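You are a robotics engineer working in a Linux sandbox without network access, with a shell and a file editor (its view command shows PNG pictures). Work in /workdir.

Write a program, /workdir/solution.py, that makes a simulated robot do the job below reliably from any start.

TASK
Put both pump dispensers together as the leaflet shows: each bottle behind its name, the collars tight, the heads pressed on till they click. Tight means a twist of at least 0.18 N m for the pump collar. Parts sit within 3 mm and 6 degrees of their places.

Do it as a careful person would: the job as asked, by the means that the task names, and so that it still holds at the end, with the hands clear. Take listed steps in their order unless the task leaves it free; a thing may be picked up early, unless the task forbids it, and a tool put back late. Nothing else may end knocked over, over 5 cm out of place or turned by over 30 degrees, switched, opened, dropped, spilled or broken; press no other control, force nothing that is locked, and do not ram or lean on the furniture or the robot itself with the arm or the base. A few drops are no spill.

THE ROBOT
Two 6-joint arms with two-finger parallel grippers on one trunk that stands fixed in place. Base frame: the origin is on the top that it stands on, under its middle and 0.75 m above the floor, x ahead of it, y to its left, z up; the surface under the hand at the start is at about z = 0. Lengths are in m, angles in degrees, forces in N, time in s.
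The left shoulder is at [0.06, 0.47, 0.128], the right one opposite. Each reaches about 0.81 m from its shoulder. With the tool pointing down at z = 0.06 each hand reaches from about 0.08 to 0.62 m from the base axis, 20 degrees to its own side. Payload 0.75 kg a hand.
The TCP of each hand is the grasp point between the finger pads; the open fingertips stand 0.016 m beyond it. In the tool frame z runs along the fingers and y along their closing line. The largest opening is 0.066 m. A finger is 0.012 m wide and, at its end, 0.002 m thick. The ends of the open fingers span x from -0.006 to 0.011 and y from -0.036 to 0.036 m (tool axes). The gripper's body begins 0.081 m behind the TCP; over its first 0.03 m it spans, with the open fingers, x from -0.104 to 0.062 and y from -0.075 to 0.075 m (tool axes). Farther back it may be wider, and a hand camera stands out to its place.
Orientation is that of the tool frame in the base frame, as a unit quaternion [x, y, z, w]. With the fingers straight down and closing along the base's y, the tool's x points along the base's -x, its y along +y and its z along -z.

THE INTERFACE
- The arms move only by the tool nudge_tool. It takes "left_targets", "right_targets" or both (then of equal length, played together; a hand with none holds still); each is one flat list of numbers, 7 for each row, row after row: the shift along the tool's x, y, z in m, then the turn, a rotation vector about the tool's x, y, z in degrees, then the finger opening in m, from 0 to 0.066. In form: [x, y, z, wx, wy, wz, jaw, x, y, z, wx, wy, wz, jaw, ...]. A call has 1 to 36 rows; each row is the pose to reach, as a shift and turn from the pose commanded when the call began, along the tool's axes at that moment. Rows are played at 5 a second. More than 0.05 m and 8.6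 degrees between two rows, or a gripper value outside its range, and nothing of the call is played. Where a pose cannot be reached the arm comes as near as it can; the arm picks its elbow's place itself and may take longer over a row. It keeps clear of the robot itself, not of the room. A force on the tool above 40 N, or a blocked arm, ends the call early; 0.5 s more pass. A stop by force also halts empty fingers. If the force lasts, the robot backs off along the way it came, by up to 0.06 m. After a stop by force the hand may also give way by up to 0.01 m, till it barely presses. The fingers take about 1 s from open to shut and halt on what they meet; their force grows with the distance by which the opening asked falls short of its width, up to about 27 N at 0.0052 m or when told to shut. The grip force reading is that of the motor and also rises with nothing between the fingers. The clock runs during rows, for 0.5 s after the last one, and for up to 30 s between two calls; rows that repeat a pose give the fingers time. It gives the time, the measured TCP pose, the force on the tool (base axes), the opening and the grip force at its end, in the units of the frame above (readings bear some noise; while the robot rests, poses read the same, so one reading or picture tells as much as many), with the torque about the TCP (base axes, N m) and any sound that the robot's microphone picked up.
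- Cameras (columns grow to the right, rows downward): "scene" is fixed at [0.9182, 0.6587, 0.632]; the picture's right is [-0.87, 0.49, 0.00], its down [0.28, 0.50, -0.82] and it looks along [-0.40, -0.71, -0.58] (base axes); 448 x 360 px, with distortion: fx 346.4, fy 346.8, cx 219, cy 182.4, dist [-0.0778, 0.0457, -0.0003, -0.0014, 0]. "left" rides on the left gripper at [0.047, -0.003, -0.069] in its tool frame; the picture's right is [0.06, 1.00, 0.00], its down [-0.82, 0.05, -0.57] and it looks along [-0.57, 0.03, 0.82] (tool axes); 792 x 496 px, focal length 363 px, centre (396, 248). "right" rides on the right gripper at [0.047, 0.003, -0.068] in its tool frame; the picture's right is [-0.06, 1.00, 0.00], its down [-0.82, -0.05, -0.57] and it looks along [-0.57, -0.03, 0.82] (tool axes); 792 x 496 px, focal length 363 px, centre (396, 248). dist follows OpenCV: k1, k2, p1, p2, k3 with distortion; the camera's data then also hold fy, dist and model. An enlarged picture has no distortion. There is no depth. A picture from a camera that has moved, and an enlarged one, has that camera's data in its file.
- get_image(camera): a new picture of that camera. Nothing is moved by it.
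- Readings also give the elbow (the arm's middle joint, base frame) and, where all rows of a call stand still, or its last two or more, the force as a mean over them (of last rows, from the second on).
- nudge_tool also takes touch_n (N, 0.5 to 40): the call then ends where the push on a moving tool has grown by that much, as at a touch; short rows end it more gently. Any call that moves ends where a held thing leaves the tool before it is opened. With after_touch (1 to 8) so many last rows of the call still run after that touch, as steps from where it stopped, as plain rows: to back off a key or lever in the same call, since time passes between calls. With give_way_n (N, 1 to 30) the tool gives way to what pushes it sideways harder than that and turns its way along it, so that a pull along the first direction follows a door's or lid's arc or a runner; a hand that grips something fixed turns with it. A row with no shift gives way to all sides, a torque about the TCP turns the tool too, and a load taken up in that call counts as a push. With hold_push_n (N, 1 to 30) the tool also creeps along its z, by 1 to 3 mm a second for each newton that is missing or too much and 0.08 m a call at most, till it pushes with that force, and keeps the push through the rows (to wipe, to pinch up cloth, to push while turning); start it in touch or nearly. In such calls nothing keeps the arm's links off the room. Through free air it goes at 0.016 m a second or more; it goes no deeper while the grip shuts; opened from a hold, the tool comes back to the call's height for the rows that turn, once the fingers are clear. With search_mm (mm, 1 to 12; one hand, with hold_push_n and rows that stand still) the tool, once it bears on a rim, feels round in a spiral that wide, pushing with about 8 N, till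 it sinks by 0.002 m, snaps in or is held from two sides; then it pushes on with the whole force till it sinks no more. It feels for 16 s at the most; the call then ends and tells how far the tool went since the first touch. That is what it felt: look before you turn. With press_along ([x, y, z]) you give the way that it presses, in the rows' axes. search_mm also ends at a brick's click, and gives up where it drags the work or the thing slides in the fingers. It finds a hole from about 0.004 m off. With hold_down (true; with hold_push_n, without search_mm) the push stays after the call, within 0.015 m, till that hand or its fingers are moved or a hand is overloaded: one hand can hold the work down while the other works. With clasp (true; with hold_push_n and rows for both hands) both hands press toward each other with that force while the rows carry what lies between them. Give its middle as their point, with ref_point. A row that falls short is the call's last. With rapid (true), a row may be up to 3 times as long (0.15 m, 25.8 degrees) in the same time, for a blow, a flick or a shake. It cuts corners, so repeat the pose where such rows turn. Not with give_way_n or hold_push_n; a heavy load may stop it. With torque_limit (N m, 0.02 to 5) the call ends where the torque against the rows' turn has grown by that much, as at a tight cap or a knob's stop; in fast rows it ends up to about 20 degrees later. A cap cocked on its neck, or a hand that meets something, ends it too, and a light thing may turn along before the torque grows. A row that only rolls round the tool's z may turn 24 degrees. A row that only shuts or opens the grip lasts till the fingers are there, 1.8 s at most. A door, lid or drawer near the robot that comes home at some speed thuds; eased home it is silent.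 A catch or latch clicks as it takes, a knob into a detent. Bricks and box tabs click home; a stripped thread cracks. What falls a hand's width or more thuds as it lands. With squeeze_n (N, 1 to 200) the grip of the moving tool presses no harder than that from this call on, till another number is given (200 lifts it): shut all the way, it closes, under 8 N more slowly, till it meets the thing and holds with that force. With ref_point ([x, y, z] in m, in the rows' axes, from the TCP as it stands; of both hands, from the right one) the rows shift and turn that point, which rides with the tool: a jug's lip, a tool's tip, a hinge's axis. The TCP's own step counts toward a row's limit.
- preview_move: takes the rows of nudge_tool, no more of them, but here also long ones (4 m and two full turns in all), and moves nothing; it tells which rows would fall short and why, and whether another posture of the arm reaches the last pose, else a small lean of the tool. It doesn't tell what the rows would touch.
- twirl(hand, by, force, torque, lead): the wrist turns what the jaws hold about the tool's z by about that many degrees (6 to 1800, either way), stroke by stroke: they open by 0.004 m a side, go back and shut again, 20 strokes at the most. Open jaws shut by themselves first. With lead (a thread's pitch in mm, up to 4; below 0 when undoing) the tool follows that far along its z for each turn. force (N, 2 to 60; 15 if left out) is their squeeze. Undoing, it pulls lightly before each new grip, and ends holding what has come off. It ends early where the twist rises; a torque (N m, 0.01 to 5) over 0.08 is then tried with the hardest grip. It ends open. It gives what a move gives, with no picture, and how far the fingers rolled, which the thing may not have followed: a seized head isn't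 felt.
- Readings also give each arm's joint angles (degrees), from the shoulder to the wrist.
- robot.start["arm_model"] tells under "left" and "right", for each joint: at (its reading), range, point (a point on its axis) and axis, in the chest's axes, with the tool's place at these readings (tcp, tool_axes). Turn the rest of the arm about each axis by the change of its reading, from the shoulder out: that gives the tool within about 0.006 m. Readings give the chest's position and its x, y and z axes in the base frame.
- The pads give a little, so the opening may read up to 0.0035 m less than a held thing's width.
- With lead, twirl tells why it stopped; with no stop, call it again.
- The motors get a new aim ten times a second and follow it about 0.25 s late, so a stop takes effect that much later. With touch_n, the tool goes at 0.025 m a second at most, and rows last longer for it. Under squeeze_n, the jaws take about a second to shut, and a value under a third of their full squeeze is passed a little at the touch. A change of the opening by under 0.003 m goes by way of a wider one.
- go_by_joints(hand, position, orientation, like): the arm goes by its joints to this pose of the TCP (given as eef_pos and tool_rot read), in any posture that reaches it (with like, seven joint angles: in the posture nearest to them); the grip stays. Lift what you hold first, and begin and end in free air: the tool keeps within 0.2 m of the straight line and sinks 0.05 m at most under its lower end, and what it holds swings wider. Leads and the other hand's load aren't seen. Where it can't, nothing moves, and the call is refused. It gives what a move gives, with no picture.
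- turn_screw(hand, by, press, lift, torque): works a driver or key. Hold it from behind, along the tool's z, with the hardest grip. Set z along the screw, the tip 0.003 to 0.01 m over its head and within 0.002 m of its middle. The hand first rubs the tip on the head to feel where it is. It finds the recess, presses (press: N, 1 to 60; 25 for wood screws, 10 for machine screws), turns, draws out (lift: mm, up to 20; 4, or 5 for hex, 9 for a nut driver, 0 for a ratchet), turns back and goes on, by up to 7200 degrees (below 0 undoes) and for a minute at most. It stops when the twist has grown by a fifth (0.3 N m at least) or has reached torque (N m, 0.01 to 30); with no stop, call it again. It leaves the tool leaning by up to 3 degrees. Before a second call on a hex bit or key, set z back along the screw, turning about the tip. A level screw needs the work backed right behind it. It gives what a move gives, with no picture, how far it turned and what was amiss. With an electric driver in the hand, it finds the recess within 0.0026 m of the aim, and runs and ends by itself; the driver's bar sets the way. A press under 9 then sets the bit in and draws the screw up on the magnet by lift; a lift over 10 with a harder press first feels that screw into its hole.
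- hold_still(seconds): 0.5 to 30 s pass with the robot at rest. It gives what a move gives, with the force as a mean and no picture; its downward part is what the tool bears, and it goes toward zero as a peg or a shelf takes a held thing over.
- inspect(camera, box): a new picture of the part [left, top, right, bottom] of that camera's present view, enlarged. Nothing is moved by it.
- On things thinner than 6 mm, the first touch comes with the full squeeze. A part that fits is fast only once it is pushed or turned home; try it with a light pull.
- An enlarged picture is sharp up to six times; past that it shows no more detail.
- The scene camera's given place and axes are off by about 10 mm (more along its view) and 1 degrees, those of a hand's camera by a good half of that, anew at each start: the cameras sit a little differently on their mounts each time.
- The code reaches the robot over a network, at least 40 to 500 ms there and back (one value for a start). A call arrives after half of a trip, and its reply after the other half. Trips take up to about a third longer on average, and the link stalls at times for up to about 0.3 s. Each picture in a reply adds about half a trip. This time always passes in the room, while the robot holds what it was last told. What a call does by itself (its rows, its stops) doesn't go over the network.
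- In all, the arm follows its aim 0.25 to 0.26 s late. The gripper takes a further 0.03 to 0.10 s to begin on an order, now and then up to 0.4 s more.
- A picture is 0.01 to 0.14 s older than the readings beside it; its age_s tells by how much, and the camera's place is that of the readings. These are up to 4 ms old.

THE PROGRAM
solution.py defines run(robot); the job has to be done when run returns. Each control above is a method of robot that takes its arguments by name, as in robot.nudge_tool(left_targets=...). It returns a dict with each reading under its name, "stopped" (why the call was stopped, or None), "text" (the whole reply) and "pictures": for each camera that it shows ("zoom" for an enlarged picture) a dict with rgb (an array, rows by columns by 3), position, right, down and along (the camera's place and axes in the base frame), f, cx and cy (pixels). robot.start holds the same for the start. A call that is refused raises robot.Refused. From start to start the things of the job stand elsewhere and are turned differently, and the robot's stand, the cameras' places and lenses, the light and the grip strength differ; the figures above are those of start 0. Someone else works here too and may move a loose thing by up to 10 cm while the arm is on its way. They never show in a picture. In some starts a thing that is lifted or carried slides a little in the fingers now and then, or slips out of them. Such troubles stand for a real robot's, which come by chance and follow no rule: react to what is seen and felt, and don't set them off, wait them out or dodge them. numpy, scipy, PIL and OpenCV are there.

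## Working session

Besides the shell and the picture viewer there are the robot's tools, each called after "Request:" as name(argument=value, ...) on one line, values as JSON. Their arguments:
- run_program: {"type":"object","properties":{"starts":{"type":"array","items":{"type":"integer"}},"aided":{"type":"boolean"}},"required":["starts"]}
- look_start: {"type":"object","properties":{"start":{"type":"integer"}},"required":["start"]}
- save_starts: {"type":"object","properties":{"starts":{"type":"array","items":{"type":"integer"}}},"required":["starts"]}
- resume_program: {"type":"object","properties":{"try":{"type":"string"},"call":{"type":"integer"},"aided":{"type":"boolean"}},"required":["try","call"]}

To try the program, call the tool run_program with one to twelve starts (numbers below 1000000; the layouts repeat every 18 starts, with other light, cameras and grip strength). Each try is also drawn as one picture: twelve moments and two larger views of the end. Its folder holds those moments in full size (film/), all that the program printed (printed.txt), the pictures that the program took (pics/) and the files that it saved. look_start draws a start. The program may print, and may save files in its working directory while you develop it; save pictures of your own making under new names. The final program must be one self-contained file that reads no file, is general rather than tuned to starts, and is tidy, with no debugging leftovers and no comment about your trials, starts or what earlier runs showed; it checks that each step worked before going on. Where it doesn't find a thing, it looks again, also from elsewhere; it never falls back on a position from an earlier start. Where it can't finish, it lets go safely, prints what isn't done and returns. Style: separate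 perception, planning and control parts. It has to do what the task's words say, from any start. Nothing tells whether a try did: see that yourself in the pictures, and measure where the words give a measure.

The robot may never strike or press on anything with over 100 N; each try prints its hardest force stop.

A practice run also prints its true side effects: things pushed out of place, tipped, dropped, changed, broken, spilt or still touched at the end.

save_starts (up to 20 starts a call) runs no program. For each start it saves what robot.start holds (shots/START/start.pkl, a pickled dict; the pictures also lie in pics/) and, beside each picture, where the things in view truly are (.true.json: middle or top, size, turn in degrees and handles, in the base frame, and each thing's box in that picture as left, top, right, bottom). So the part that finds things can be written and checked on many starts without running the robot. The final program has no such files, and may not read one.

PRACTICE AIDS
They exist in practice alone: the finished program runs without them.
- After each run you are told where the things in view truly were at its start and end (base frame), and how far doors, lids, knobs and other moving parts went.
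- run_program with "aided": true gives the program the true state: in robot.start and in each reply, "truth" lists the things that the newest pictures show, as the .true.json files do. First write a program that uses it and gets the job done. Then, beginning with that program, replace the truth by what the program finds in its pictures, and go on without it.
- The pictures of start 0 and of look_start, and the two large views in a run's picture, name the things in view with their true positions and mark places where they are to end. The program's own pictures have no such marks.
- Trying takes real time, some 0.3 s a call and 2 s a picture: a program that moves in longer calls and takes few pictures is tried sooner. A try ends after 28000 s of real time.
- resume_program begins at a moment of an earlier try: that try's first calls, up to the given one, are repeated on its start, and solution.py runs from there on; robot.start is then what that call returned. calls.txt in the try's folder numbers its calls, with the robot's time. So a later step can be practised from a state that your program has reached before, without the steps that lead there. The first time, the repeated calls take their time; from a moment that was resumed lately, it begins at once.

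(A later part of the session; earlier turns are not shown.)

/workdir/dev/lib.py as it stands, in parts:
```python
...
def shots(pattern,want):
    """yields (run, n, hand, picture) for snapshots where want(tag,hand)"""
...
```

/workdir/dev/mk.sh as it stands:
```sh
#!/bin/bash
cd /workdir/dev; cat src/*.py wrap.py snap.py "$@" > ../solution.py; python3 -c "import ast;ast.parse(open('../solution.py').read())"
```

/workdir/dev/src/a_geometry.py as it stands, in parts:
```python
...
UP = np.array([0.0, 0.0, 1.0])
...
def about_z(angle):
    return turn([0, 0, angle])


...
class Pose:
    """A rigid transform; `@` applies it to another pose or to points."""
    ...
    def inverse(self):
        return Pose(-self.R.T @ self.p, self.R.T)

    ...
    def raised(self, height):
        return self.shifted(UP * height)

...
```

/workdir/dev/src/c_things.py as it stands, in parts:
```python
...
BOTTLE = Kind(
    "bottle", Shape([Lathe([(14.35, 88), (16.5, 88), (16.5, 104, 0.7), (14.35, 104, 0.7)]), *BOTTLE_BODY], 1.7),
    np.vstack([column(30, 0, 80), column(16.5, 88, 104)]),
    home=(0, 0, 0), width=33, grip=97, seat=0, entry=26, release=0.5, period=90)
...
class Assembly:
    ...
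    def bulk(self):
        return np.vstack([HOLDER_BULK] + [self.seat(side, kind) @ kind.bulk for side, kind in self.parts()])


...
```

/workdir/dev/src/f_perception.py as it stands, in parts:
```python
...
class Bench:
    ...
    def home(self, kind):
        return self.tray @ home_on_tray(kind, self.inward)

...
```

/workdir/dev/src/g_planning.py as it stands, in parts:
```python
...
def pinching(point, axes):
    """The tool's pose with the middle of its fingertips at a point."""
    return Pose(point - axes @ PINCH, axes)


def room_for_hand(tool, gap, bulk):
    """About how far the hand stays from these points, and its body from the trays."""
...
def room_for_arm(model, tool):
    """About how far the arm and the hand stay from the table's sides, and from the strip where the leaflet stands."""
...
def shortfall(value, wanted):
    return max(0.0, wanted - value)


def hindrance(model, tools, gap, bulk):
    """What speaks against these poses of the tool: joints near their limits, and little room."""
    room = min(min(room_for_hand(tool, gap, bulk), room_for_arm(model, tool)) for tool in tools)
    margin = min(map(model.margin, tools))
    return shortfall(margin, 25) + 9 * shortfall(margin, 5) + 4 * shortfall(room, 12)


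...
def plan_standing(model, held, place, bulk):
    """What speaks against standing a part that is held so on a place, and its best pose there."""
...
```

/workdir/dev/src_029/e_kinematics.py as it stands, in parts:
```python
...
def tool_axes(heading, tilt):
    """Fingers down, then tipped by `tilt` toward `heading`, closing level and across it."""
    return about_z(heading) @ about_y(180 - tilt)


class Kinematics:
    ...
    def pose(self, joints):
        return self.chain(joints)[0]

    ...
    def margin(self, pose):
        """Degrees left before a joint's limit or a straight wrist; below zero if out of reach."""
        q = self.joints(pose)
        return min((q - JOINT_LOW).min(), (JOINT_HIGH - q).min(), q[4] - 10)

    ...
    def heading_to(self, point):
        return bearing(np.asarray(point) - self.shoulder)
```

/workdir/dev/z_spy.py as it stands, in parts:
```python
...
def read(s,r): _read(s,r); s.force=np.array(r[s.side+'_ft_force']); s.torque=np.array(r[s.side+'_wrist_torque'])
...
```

```bash
cd /workdir/dev; cat src/i_skills.py; cat /tmp/b5.py
```

```text
# --------------------------------------------------------------------------
# Control: what one hand does with its tray and its dispenser
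# --------------------------------------------------------------------------

SLOW, GENTLE, FIRM = 4, 14, 200
TIGHT = 0.25
ROUGHLY = {"across": 1.1, "rise": 2.5, "angle": 2, "tries": 4}
LEVER_LEAN = 13


class Hand:
    """An arm with its camera, and the steps that it can take."""

    def __init__(self, robot, side, assembly):
        self.side, self.inward, self.assembly = side, -SIDES[side], assembly
        self.arm = Arm(robot, side)
        self.camera = HandCamera(robot, self.arm)
        self.bench = Bench(self.camera, assembly)
        self.fitted = assembly.fitted[side]
        self.threaded = self.tight = self.straight = False
        self.taken_from = None
        self.settings = 0

    # ---- getting about

    def over(self, x, outward, z, heading, tilt):
        """A tool pose that is given alike for both hands: y counts outward, the heading inward."""
        return Pose((x, -self.inward * outward, z), tool_axes(self.inward * heading, tilt))

    def travel(self, goal, jaw=None):
        hanging = self.bench.load.grip if self.bench.load else 0
        self.arm.go(*plan_route(self.arm.model, self.arm.pose, goal, self.bench.bulk(), hanging), jaw=jaw, rest=2)

    def look_at(self, point, swerve=0, distance=290):
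        tool = plan_look(self.arm.model, self.camera.mount, point, swerve * self.inward, distance, self.bench.bulk())
        self.travel(tool, JAW_OPEN)

    def parking(self):
        return self.over(450, 290, 260 if self.bench.load else 200, 25, 12)

    def park(self):
        self.travel(self.parking())
        self.arm.take_command()

    def carries(self):
        return self.bench.holds() and self.bench.load not in self.fitted

    def let_go(self):
        """Frees the fingers; a part that they hold goes back to where it was taken."""
        if self.carries():
            self.set_down(self.taken_from)
        self.release()

    def set_down(self, pose):
        tool = pose @ self.bench.held.inverse()
        above = tool.raised(self.bench.load.lift)
        self.travel(above)
        self.arm.settle(above, self.bench.held.p, across=1.5, rise=3, angle=2, tries=4)
        self.arm.go(tool.raised(1), speed=6)
        self.arm.settle(tool.raised(0.5), self.bench.held.p, across=1, angle=2, tries=4)

    def release(self):
        if self.bench.load:
            self.bench.note_release()
        self.arm.set_jaw(min(self.arm.gap + 17, JAW_OPEN))

    # ---- finding things

    def wake(self):
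        self.arm.take_command()
        self.arm.go(Pose((430, self.arm.pose.p[1], 250), tool_axes(0, 0)), self.over(450, 290, 250, 0, -10))

    def learn_mount(self):
        for x, heading in ((450, 60), (430, 90), (480, 30)):
            self.arm.go(self.over(x, 220, 200, heading, -5), jaw=12)
            shots = []
            for jaw in (12, 36, JAW_OPEN):
                self.arm.set_jaw(jaw)
                shots.append((self.camera.picture(), self.arm.gap))
            if self.camera.find_mount(shots) > 0.55:
                return
        raise Trouble(f"the {self.side} camera does not show its fingers")

    def survey_tray(self):
        """Finds the tray, and learns the arm's errors by looking at it from several places."""
        for x, outward in ((450, 290), (430, 230), (480, 350)):
            self.arm.go(self.over(x, outward, 250, 0, -10), jaw=JAW_OPEN, rest=2)
            if self.bench.see_tray(Pose((x - 10, -self.inward * (outward + 40), TRAY_TOP)), 110, range(-32, 33, 4)):
                break
        else:
            raise Trouble(f"the {self.side} tray is not to be seen")
        for ahead, heading, tilt, distance in ((130, -30, 0, 270), (170, 15, 15, 330), (110, 65, -5, 280)):
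            point, axes = self.bench.tray @ (ahead, 50 * self.inward, 20), tool_axes(self.inward * heading, tilt)
            self.arm.go(Pose(point - axes @ (self.camera.mount @ (UP * distance)), axes), rest=2)
            self.bench.see_tray(self.bench.tray, 18, (-2, 0, 2))

    def find_holder(self):
        """The holder's pose, once two looks in a row agree on it; None if they never do."""
        point, last = self.bench.holder.p if self.bench.holder else np.array([520.0, 0, 0]), None
        places = itertools.cycle([(600, 0), (450, 0), (520, 90), (520, -90), (520, 0)])
        for swerve, elsewhere in zip((-20, 0, -30, 15, -10, 0), places):
            self.look_at(point, swerve, 330)
            pose = self.bench.search_holder()
            if pose and last and np.abs(pose.step_from(last)).max() < 5:
                return pose
            point, last = pose.p if pose else np.array([*elsewhere, 0.0]), pose
        return None

    def size_up_holder(self):
        self.look_at(self.bench.holder.p)
        self.bench.level_by_holder()

    def size_up_part(self, kind, swerve=0):
        """Looks at a part from where all of it shows; tells whether it is where it was last seen."""
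        self.look_at(self.bench.loose[kind] @ (UP * kind.height / 2), swerve, 200)
        return self.bench.see_part(kind, 10, 12)

    def find_part(self, kind):
        """Searches from several places, till the part shows at the same spot twice."""
        last = self.bench.loose[kind]
        self.bench.lost.add(kind)
        for swerve, shift in ((0, (0, 0)), (-50, (0, 0)), (40, (0, 0)), (0, (70, 0)), (0, (0, 70)), (0, (0, -70))):
            self.look_at(last.p * (1, 1, 0) + (*shift, 0), swerve, 280)
            if self.bench.search_part(kind, last) and self.size_up_part(kind, swerve / 2):
                return self.bench.lost.discard(kind)
            self.bench.loose[kind] = last
        raise Trouble(f"the {kind.name} is not to be seen")

    # ---- taking a part

    def reach_for(self, kind):
        """Brings the open fingers round a part; tells whether it was where it was last seen."""
        arm, bench, gap = self.arm, self.bench, min(kind.width + 26, JAW_OPEN)
        if kind is BOTTLE and not self.size_up_part(kind):
            return False
        if has_fallen(kind, bench.loose[kind]):
            axes = plan_fallen_grip(arm.model, kind, bench.loose[kind], bench.home(kind), bench.bulk(kind), gap)
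        else:
            axes = plan_grip(arm.model, kind, bench.loose[kind], bench.seat(kind), bench.bulk(kind), gap)

        def grip():
            return pinching(bench.loose[kind] @ (UP * kind.grip), axes)

        self.travel(grip().raised(35), gap)
        if not bench.see_part(kind, 12, 12 * (kind is HEAD)):
            return False
        arm.go(grip().raised(25), grip().raised(2), speed=15)
        if not bench.see_part(kind, 3, 0):
            return False
        arm.settle(grip(), across=1.0, rise=0.9, angle=1.5)
        return True

    def take(self, kind):
        if kind in self.bench.lost or not self.reach_for(kind):
            self.find_part(kind)
            if not self.reach_for(kind):
                raise Trouble(f"the {kind.name} does not stay where it was seen")
        self.arm.set_jaw(0, squeeze_n=FIRM if kind in (BOTTLE, BARREL, COLLAR, HEAD) else GENTLE)
        if abs(self.arm.gap + 1 - kind.width) > 4:
            raise Trouble(f"the fingers missed the {kind.name}")
        self.taken_from, self.arm.heard = self.bench.loose.pop(kind), ""
        self.bench.note_grip(kind, self.taken_from)
        self.arm.go(self.arm.pose.raised(kind.lift), speed=10, rest=0)

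    def stand_up(self, kind):
        """Stands a part that is held at any angle on its place on the tray."""
        arm, bench = self.arm, self.bench
        standing = plan_standing(arm.model, bench.held, bench.home(kind), bench.bulk())[1]
        arm.go(*plan_swing(arm.model, arm.pose, standing @ bench.held.inverse()), speed=25)
        self.set_down(standing)
        self.release()
        arm.go(arm.pose.raised(30), *plan_swing(arm.model, arm.pose, self.parking()))

    def take_upright(self, kind):
        """Gets a part into the fingers; a bottle that has fallen over is first stood up."""
        for _ in range(3):
            if not self.bench.load:
                self.take(kind)
            if not has_fallen(kind, self.taken_from):
                return
            self.stand_up(kind)
        raise Trouble("the bottle does not stay standing")

    # ---- putting it in

    def holding_at(self, twist, height):
        """The tool's pose that has the held part at a height over its seat."""
        return self.bench.seat(self.bench.load).turned(twist).raised(height) @ self.bench.held.inverse()

    def line_up(self, kind, twist):
        """Brings the held part to the mouth of its seat; a long one hides that, so the first look is from aside."""
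        arm, bench = self.arm, self.bench
        clear = self.assembly.top(self.side) - kind.seat
        aside = np.array([-10, -75 * self.inward, -10]) * (kind.grip > 50)
        self.travel(arm.model.eased(self.holding_at(twist, clear + 22).shifted(aside)))
        bench.see_seat(20)
        arm.go(arm.model.eased(self.holding_at(twist, clear + 12)), self.holding_at(twist, clear + 4), speed=15)
        bench.see_seat(3)
        if clear > kind.entry + 8:
            self.centre(twist, clear + 4, **ROUGHLY)
            self.lower(twist, clear - 12)
            arm.go(self.holding_at(twist, kind.entry + 4), speed=12)
            bench.see_seat(3)
        self.centre(twist, kind.entry + 3)

    def centre(self, twist, height, **tolerances):
        """Settles the held part at a height over its seat, most exactly where it passes the narrows."""
        narrows = (BARREL.grip - height) * (self.bench.load is BARREL)
        self.arm.settle(self.holding_at(twist, height), self.bench.held @ (UP * narrows), **tolerances)

    def lower(self, twist, height):
        """Lowers the held part to a height over its seat, and stirs it where it catches."""
        arm, kind, foot, goal = self.arm, self.bench.load, self.bench.held.p, self.holding_at(twist, height)
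        gap = arm.gap
        arm.go(goal, speed=4)
        for radius in (1.5, 3.0):
            left = -arm.miss(goal, foot)[2]
            if left > 3.5:
                circle = [about_z(angle) @ (radius, 0, left - 3) for angle in range(0, 361, 45)]
                arm.go(*[goal.shifted(shift).turned(2 * shift[1]) for shift in circle], goal, speed=4, force=-1.5 * UP)
        if -arm.miss(goal, foot)[2] > 3.5 or abs(arm.gap - gap) > 1:
            arm.go(self.holding_at(twist, max(height, kind.entry) + 15), speed=6)
            if kind is BOTTLE:
                self.let_go()
            raise Trouble(f"the {kind.name} does not go in")

    def leaning_back(self, twist, height, lean, pivot):
        """As holding_at, with the part leaning away from the spout's side, about a point."""
        return self.holding_at(twist, height).swung(-lean * self.bench.seat(HEAD).R[:, 1], pivot)

    def fit(self, kind):
        twist = plan_fit(self.arm.model, kind, self.bench.held, self.bench.seat(kind))[0]
        self.line_up(kind, twist)
        for height in np.arange(kind.entry - 7, kind.release + 3, -11):
            self.lower(twist, height)
            self.centre(twist, height, **ROUGHLY)
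        self.lower(twist, kind.release)
        if kind is SPRING:
            self.prop_spring(twist)
        if kind is HEAD:
            self.press_on()
            self.stand_head()
        self.withdraw()

    def withdraw(self):
        self.release()
        self.arm.go(self.arm.model.eased(self.arm.pose.raised(30)), speed=15, rest=2)

    def prop_spring(self, twist):
        """Sets the spring's foot against the bore on the spout's side, so that it cannot lean that way later."""
        seat = self.bench.seat(SPRING)
        goal = self.leaning_back(twist, SPRING.release, 2, seat.p + UP * SPRING.release).shifted(1.3 * seat.R[:, 0])
        self.arm.settle(goal, self.bench.held.p, across=0.5, rise=1.5, tries=4)

    def press_on(self):
        """Brings the head and the piston's tip onto the collar's axis, and presses ever harder till it clicks."""
        arm, bench = self.arm, self.bench
        bench.see_seat(3)
        height = bench.rise(HEAD, arm.pose @ bench.held) - 0.4
        arm.settle(self.holding_at(0, height), bench.held.p, across=0.5, angle=0.8)
        for push in (7, 11, 15, 19, 24):
            try:
                arm.go(self.holding_at(0, 2), force=-push * UP, rest=3)
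            finally:
                if "snap" in arm.heard or "click" in arm.heard:
                    self.fitted.append(HEAD)
            if HEAD in self.fitted:
                return arm.go(self.holding_at(0, 0), force=-UP)
        arm.go(self.holding_at(0, HEAD.entry + 10), speed=6)
        raise Trouble("the head does not click")

    def stand_head(self, lean=0):
        """Sets the pressed-on head upright on the collar's axis, with the piston resting on its spring."""
        arm, bench = self.arm, self.bench
        bench.see_seat(3)
        arm.go(self.leaning_back(0, 0, lean, bench.seat(PISTON).p), speed=3, force=-UP, rest=2)
        bench.see_seat(3)
        height = min(bench.rise(HEAD, arm.pose @ bench.held), 1) - 0.4
        goal = self.leaning_back(0, height, lean, bench.seat(PISTON).p)
        arm.settle(goal, bench.held.p, across=0.5, angle=0.8, tries=6)

    def hover(self, kind, swerve):
        """Brings the open hand over a fitted part; with no swerve, a hand that is there stays as it is."""
        point = self.bench.seat(kind) @ (UP * (kind.release + kind.grip + 30))
        if swerve or level_length(self.arm.pose @ PINCH - point) > 20:
            self.travel(pinching(point, tool_axes(self.arm.model.heading_to(point) + swerve, 25)), JAW_OPEN)

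    def check(self, kind, limit=3.5):
        """Makes sure that a part sits on its seat, and gives its pose; if it does not, it counts as loose again."""
        for swerve in (0, -25, 25):
            self.hover(kind, swerve)
            pose = self.bench.see_fitted(kind)
            if pose and self.bench.rise(kind, pose) < limit:
                return pose
        self.reject(kind, pose)

    def reject(self, kind, pose=None):
        if not self.threaded:
            self.fitted.remove(kind)
            self.bench.loose[kind] = pose or self.bench.seat(kind)
            if not pose:
                self.bench.lost.add(kind)
        raise Trouble(f"the {kind.name} does not sit in its place")

    def turn_collar(self, rise=-np.inf):
        """Turns the collar stroke by stroke, down to a height or till two strokes in a row have met the twist."""
        arm, bench, gap = self.arm, self.bench, COLLAR.width + 15
        point = self.check(COLLAR, COLLAR.release + 4) @ (UP * COLLAR.grip)
        stroke = plan_stroke(arm.model, point, bench.bulk_around(), gap)
        arm.go(arm.model.eased(pinching(point + UP * 20, stroke[len(stroke) // 2])), jaw=gap, rest=1)
        way_back, stops = stroke[:len(stroke) // 2:3], 0
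        for _ in range(400 // len(stroke) + 4):
            arm.go(*[pinching(point, axes) for axes in way_back[::-1]], rest=2)
            pose = bench.see_fitted(COLLAR)
            if not pose:
                raise Trouble("the collar does not show between the fingers")
            point, way_back = pose @ (UP * COLLAR.grip), stroke[::3]
            arm.settle(pinching(point, stroke[0]), across=1.2, rise=2, angle=2, tries=3)
            arm.set_jaw(0, squeeze_n=20)
            self.threaded = True
            try:
                arm.go(*[pinching(point, axes) for axes in stroke[1:]], force=-2 * UP, torque_limit=TIGHT)
                stops = 0
            except Stopped as stop:
                way_back = [axes for axes in way_back if rotvec_of(axes @ arm.pose.R.T)[2] > -8]
                stops += "torque" in str(stop)
            arm.set_jaw(gap)
            self.tight = stops >= 2 and bench.rise(COLLAR, pose) < 3
            if self.tight or bench.rise(COLLAR, pose) < rise:
                return arm.go(arm.model.eased(arm.pose.raised(45)), speed=15, rest=2)
        raise Trouble("the collar does not get tight")

    def take_fitted(self, kind, height, lean):
        """Takes hold of a part on its seat, at a height over its foot."""
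        arm, bench, gap = self.arm, self.bench, kind.width + 24
        place = bench.seat(kind).raised(height)
        axes = plan_regrip(arm.model, place, bench.bulk_around(), gap, lean)
        self.travel(pinching(place.p, axes).raised(25), gap)
        pose = bench.see_fitted(kind, most_rise=2)
        if not pose:
            raise Trouble(f"the {kind.name} does not show between the fingers")
        grip = pinching(pose @ (UP * height), axes)
        arm.go(grip.raised(20), grip.raised(1), speed=15)
        arm.settle(grip, across=1.2, rise=1.5, angle=1.5, tries=3)
        arm.set_jaw(0, squeeze_n=FIRM)
        bench.note_grip(kind, pose)

    def lever_barrel(self):
        """Levers the barrel toward the spout with the piston, so that the collar's hole will prop the stem upright."""
        self.take_fitted(PISTON, PISTON.grip + 3, LEVER_LEAN)
        self.bench.see_axis(self.camera.view(), COLLAR, most_rise=6)
        for lean, lift in ((LEVER_LEAN, 2), (6, 1)):
            self.arm.go(self.leaning_back(0, lift, lean, self.bench.seat(PISTON).p + UP * 17), speed=1, rest=2)
        self.withdraw()

    def add(self, kind):
        """Takes the leaflet's step for one part, from whatever state that part is in."""
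        if kind not in self.fitted:
            self.take_upright(kind)
            self.fit(kind)
        if kind is COLLAR and not self.tight:
            self.turn_collar(rise=5)
            self.lever_barrel()
            self.turn_collar()
        if kind not in HIDDEN:
            self.check(kind)
        elif "thud" in self.arm.heard:
            self.reject(kind)

    def turn_spring(self):
        """Turns the spring to a new rest on its ball: twists the head under a push, and back with the piston lifted."""
        arm, bench = self.arm, self.bench
        bench.see_seat(3)
        twists = plan_twist(arm.model, self.holding_at(0, 0), bench.seat(HEAD).p, bench.bulk_around(), arm.gap, 50)
        first, last = max(twists, default=0), min(twists, default=0)
        for start, end, lift, push in ((0, first, 3, 0), (first, last, -1, 3), (last, 0, 3, 0)):
            arm.go(*[self.holding_at(twist, lift) for twist in np.linspace(start, end, 11)], speed=3, force=-push * UP)

    def straighten(self):
        """Looks whether the head stands straight, and sets it up anew if a leaning spring has tipped it."""
        self.look_at(self.bench.seat(COLLAR) @ (UP * COLLAR.height), distance=190)
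        flaw = self.bench.see_head()
        worst = max(level_length(flaw) / 2.4, level_length(flaw[3:]) / 3, abs(flaw[5]) / 3.5)
        self.straight = worst < 1 + 0.05 * self.settings
        if not self.straight:
            self.settings += 1
            self.take_fitted(HEAD, HEAD.grip, lean=3)
            self.turn_spring()
            self.stand_head(lean=1 + self.settings % 2)
            self.withdraw()

    # ---- sliding the holder

    def grip_holder(self, handle):
        arm, bench, clear = self.arm, self.bench, handle.tool.shifted(handle.retreat)
        self.travel(bench.holder @ clear, handle.gap)
        bench.see_holder(self.camera.view(), 20)
        arm.go(bench.holder @ clear, bench.holder @ handle.tool, speed=12)
        arm.settle(bench.holder @ handle.tool, across=2, rise=2, angle=2, tries=3)
        for squeeze in (SLOW, FIRM):
            arm.set_jaw(0, squeeze_n=squeeze)
        if abs(arm.gap + 1 - handle.width) > 4:
            raise Trouble("the fingers missed the holder")

    def slide(self, handle, goal):
        arm, bench = self.arm, self.bench
        hold = bench.holder.standing(0).inverse() @ arm.pose
        arm.drag(goal @ hold)
        bench.holder = (arm.pose @ hold.inverse()).standing(0)
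        for jaw in (0, handle.gap):
            arm.set_jaw(jaw)
        arm.go(arm.pose.shifted(bench.holder.R @ handle.retreat), speed=15, rest=2)
        bench.see_holder(self.camera.view(), 30)


from lib import *
import time,os,pickle
seen={}; out=[]
for d,n,h,p in shots(sys.argv[1],lambda t,h:'search_part' in t and BOTTLE in h.bench.lost):
    k=seen[d,h.side]=seen.get((d,h.side),0)+1
    if k>1: continue
    b=h.bench; f='/tmp/fb_%s_%d.pkl'%(d,n)
    if not os.path.exists(f): b.search_part(BOTTLE,b.loose[BOTTLE]); pickle.dump((b.loose[BOTTLE].p,b.loose[BOTTLE].R),open(f,'wb'))
    pose=Pose(*pickle.load(open(f,'rb'))); m=h.arm.model; bulk=b.bulk(BOTTLE); t=time.time()
    if pose.lean<5: continue
    ax=plan_fallen_grip(m,BOTTLE,pose,b.home(BOTTLE),bulk,59); tool=pinching(pose@(UP*97),ax); held=tool.inverse()@pose
    c,st=plan_standing(m,held,b.home(BOTTLE),bulk); end=st@held.inverse()
    path=plan_swing(m,tool,end)+plan_swing(m,end,h.parking())
    print(d[9:],h.side,'l%.0f tilt %.0f roll %.0f held %.0f'%(pose.lean,180-tool.lean,57*tool.R[2,1],180-held.lean),'h %.0f c %.0f'%(hindrance(m,[tool,tool.raised(40)],59,bulk),c),'room %.0f %.0f'%(room_for_hand(tool,59,bulk),room_for_arm(m,tool)),np.int32(m.joints(tool)[2:]),np.int32(m.joints(end)),'path %.0f %.0f %.0f'%(min(map(m.margin,path)),min(room_for_arm(m,q) for q in path),min(room_for_hand(q,66,bulk) for q in path)),'%.1fs'%(time.time()-t))
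```

```bash
cd /workdir/dev; cat > /tmp/b6.py <<'EOF'
from lib import *
import time,os,pickle
for d,n,h,p in shots('033_start4',lambda t,h:'see_part' in t and BOTTLE in h.bench.loose and h.bench.loose[BOTTLE].lean>50):
    b=h.bench; pose=b.loose[BOTTLE]; m=h.arm.model; bulk=b.bulk(BOTTLE); kind=BOTTLE
    print(n,pose.p,pose.R[:,2],pose@(UP*kind.grip),m.heading_to(pose@(UP*kind.grip)))
    options=[]
    for tilt in range(-90, 91, 12):
        held = pinching(UP * kind.grip, tool_axes(0, tilt)).inverse()
        standing = plan_standing(m, held, b.home(BOTTLE), bulk)[0] + abs(tilt - 18) / 6
        for spin in range(0, 360, 10):
            tool = pose @ Pose(R=about_z(spin)) @ held.inverse()
            slant = (180 - tool.lean) / 6 + shortfall(tool.lean, 140) + 100 * abs(tool.R[2, 1])
            hd=hindrance(m, [tool, tool.raised(40)], 59, bulk)
            options.append((standing + slant + hd, tilt,spin,standing,slant,hd,180-tool.lean,57*tool.R[2,1],m.margin(tool),m.margin(tool.raised(40)),room_for_hand(tool,59,bulk),room_for_arm(m,tool)))
    options.sort()
    for o in options[:8]: print(np.int32(o))
    print()
    for o in [o for o in options if min(o[8:10])>0][:8]: print(np.int32(o))
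    break
EOF
python3 - < /tmp/b6.py; ls ../runs/033_start4/film | tail -4
```

```text
85 [ 482.58 -176.27   33.36] [ 0.56  0.82 -0.1 ] [536.99 -96.53  23.9 ] 38.06034304798579
[362  90 140  33  88 240  47  41 -12 -12  16   0]
[369  90 130  33  66 269  37  34 -12 -12  29  -6]
[376 -78 320  20  91 263  50 -41 -12 -12  11  -4]
[381  78 140  20  91 269  50  41 -12 -12   8  -6]
[382 -78 310  20  68 293  41 -34 -12 -12  27 -12]
[387  78 130  20  68 298  41  34 -12 -12  25 -13]
[389  90 120  33  50 305  27  26 -12 -12  28 -15]
[398  90 150  33 110 253  57  47 -12 -12  -2   0]

[530  90  40  33 100 396  52 -45   2   4 -14 -75]
[587  90  30  33 121 433  62 -50   1   4 -19 -81]
[711 -90 200 110 139 461  72  54   1   0 -28 -87]
08_156s.png
09_184s.png
10_207s.png
11_240s.png
```

```bash
cd /workdir/dev; awk 'length>120{print FILENAME": "FNR}' src/*.py; ./mk.sh z_spy.py; X=600 timeout 400 python3 mock.py 0 | tail -3; grep -c Traceback /tmp/mock/log.txt; rm -rf src_034; cp -r src src_034; cat src/*.py > ../solution.py; python3 -c "import ast;ast.parse(open('../solution.py').read())"; wc -l ../solution.py; grep -n "open(\|truth\|pickle" ../solution.py
```

```text
 604   817 return_holder END [] 1.0s
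 604   817 cpu 20.698492519

0
2098 ../solution.py
```

```bash
cd /workdir; cat dev/src/*.py | cmp - solution.py && echo same; ls runs | tail -3
```

```text
same
033_start5
033_start7
033_start9
```

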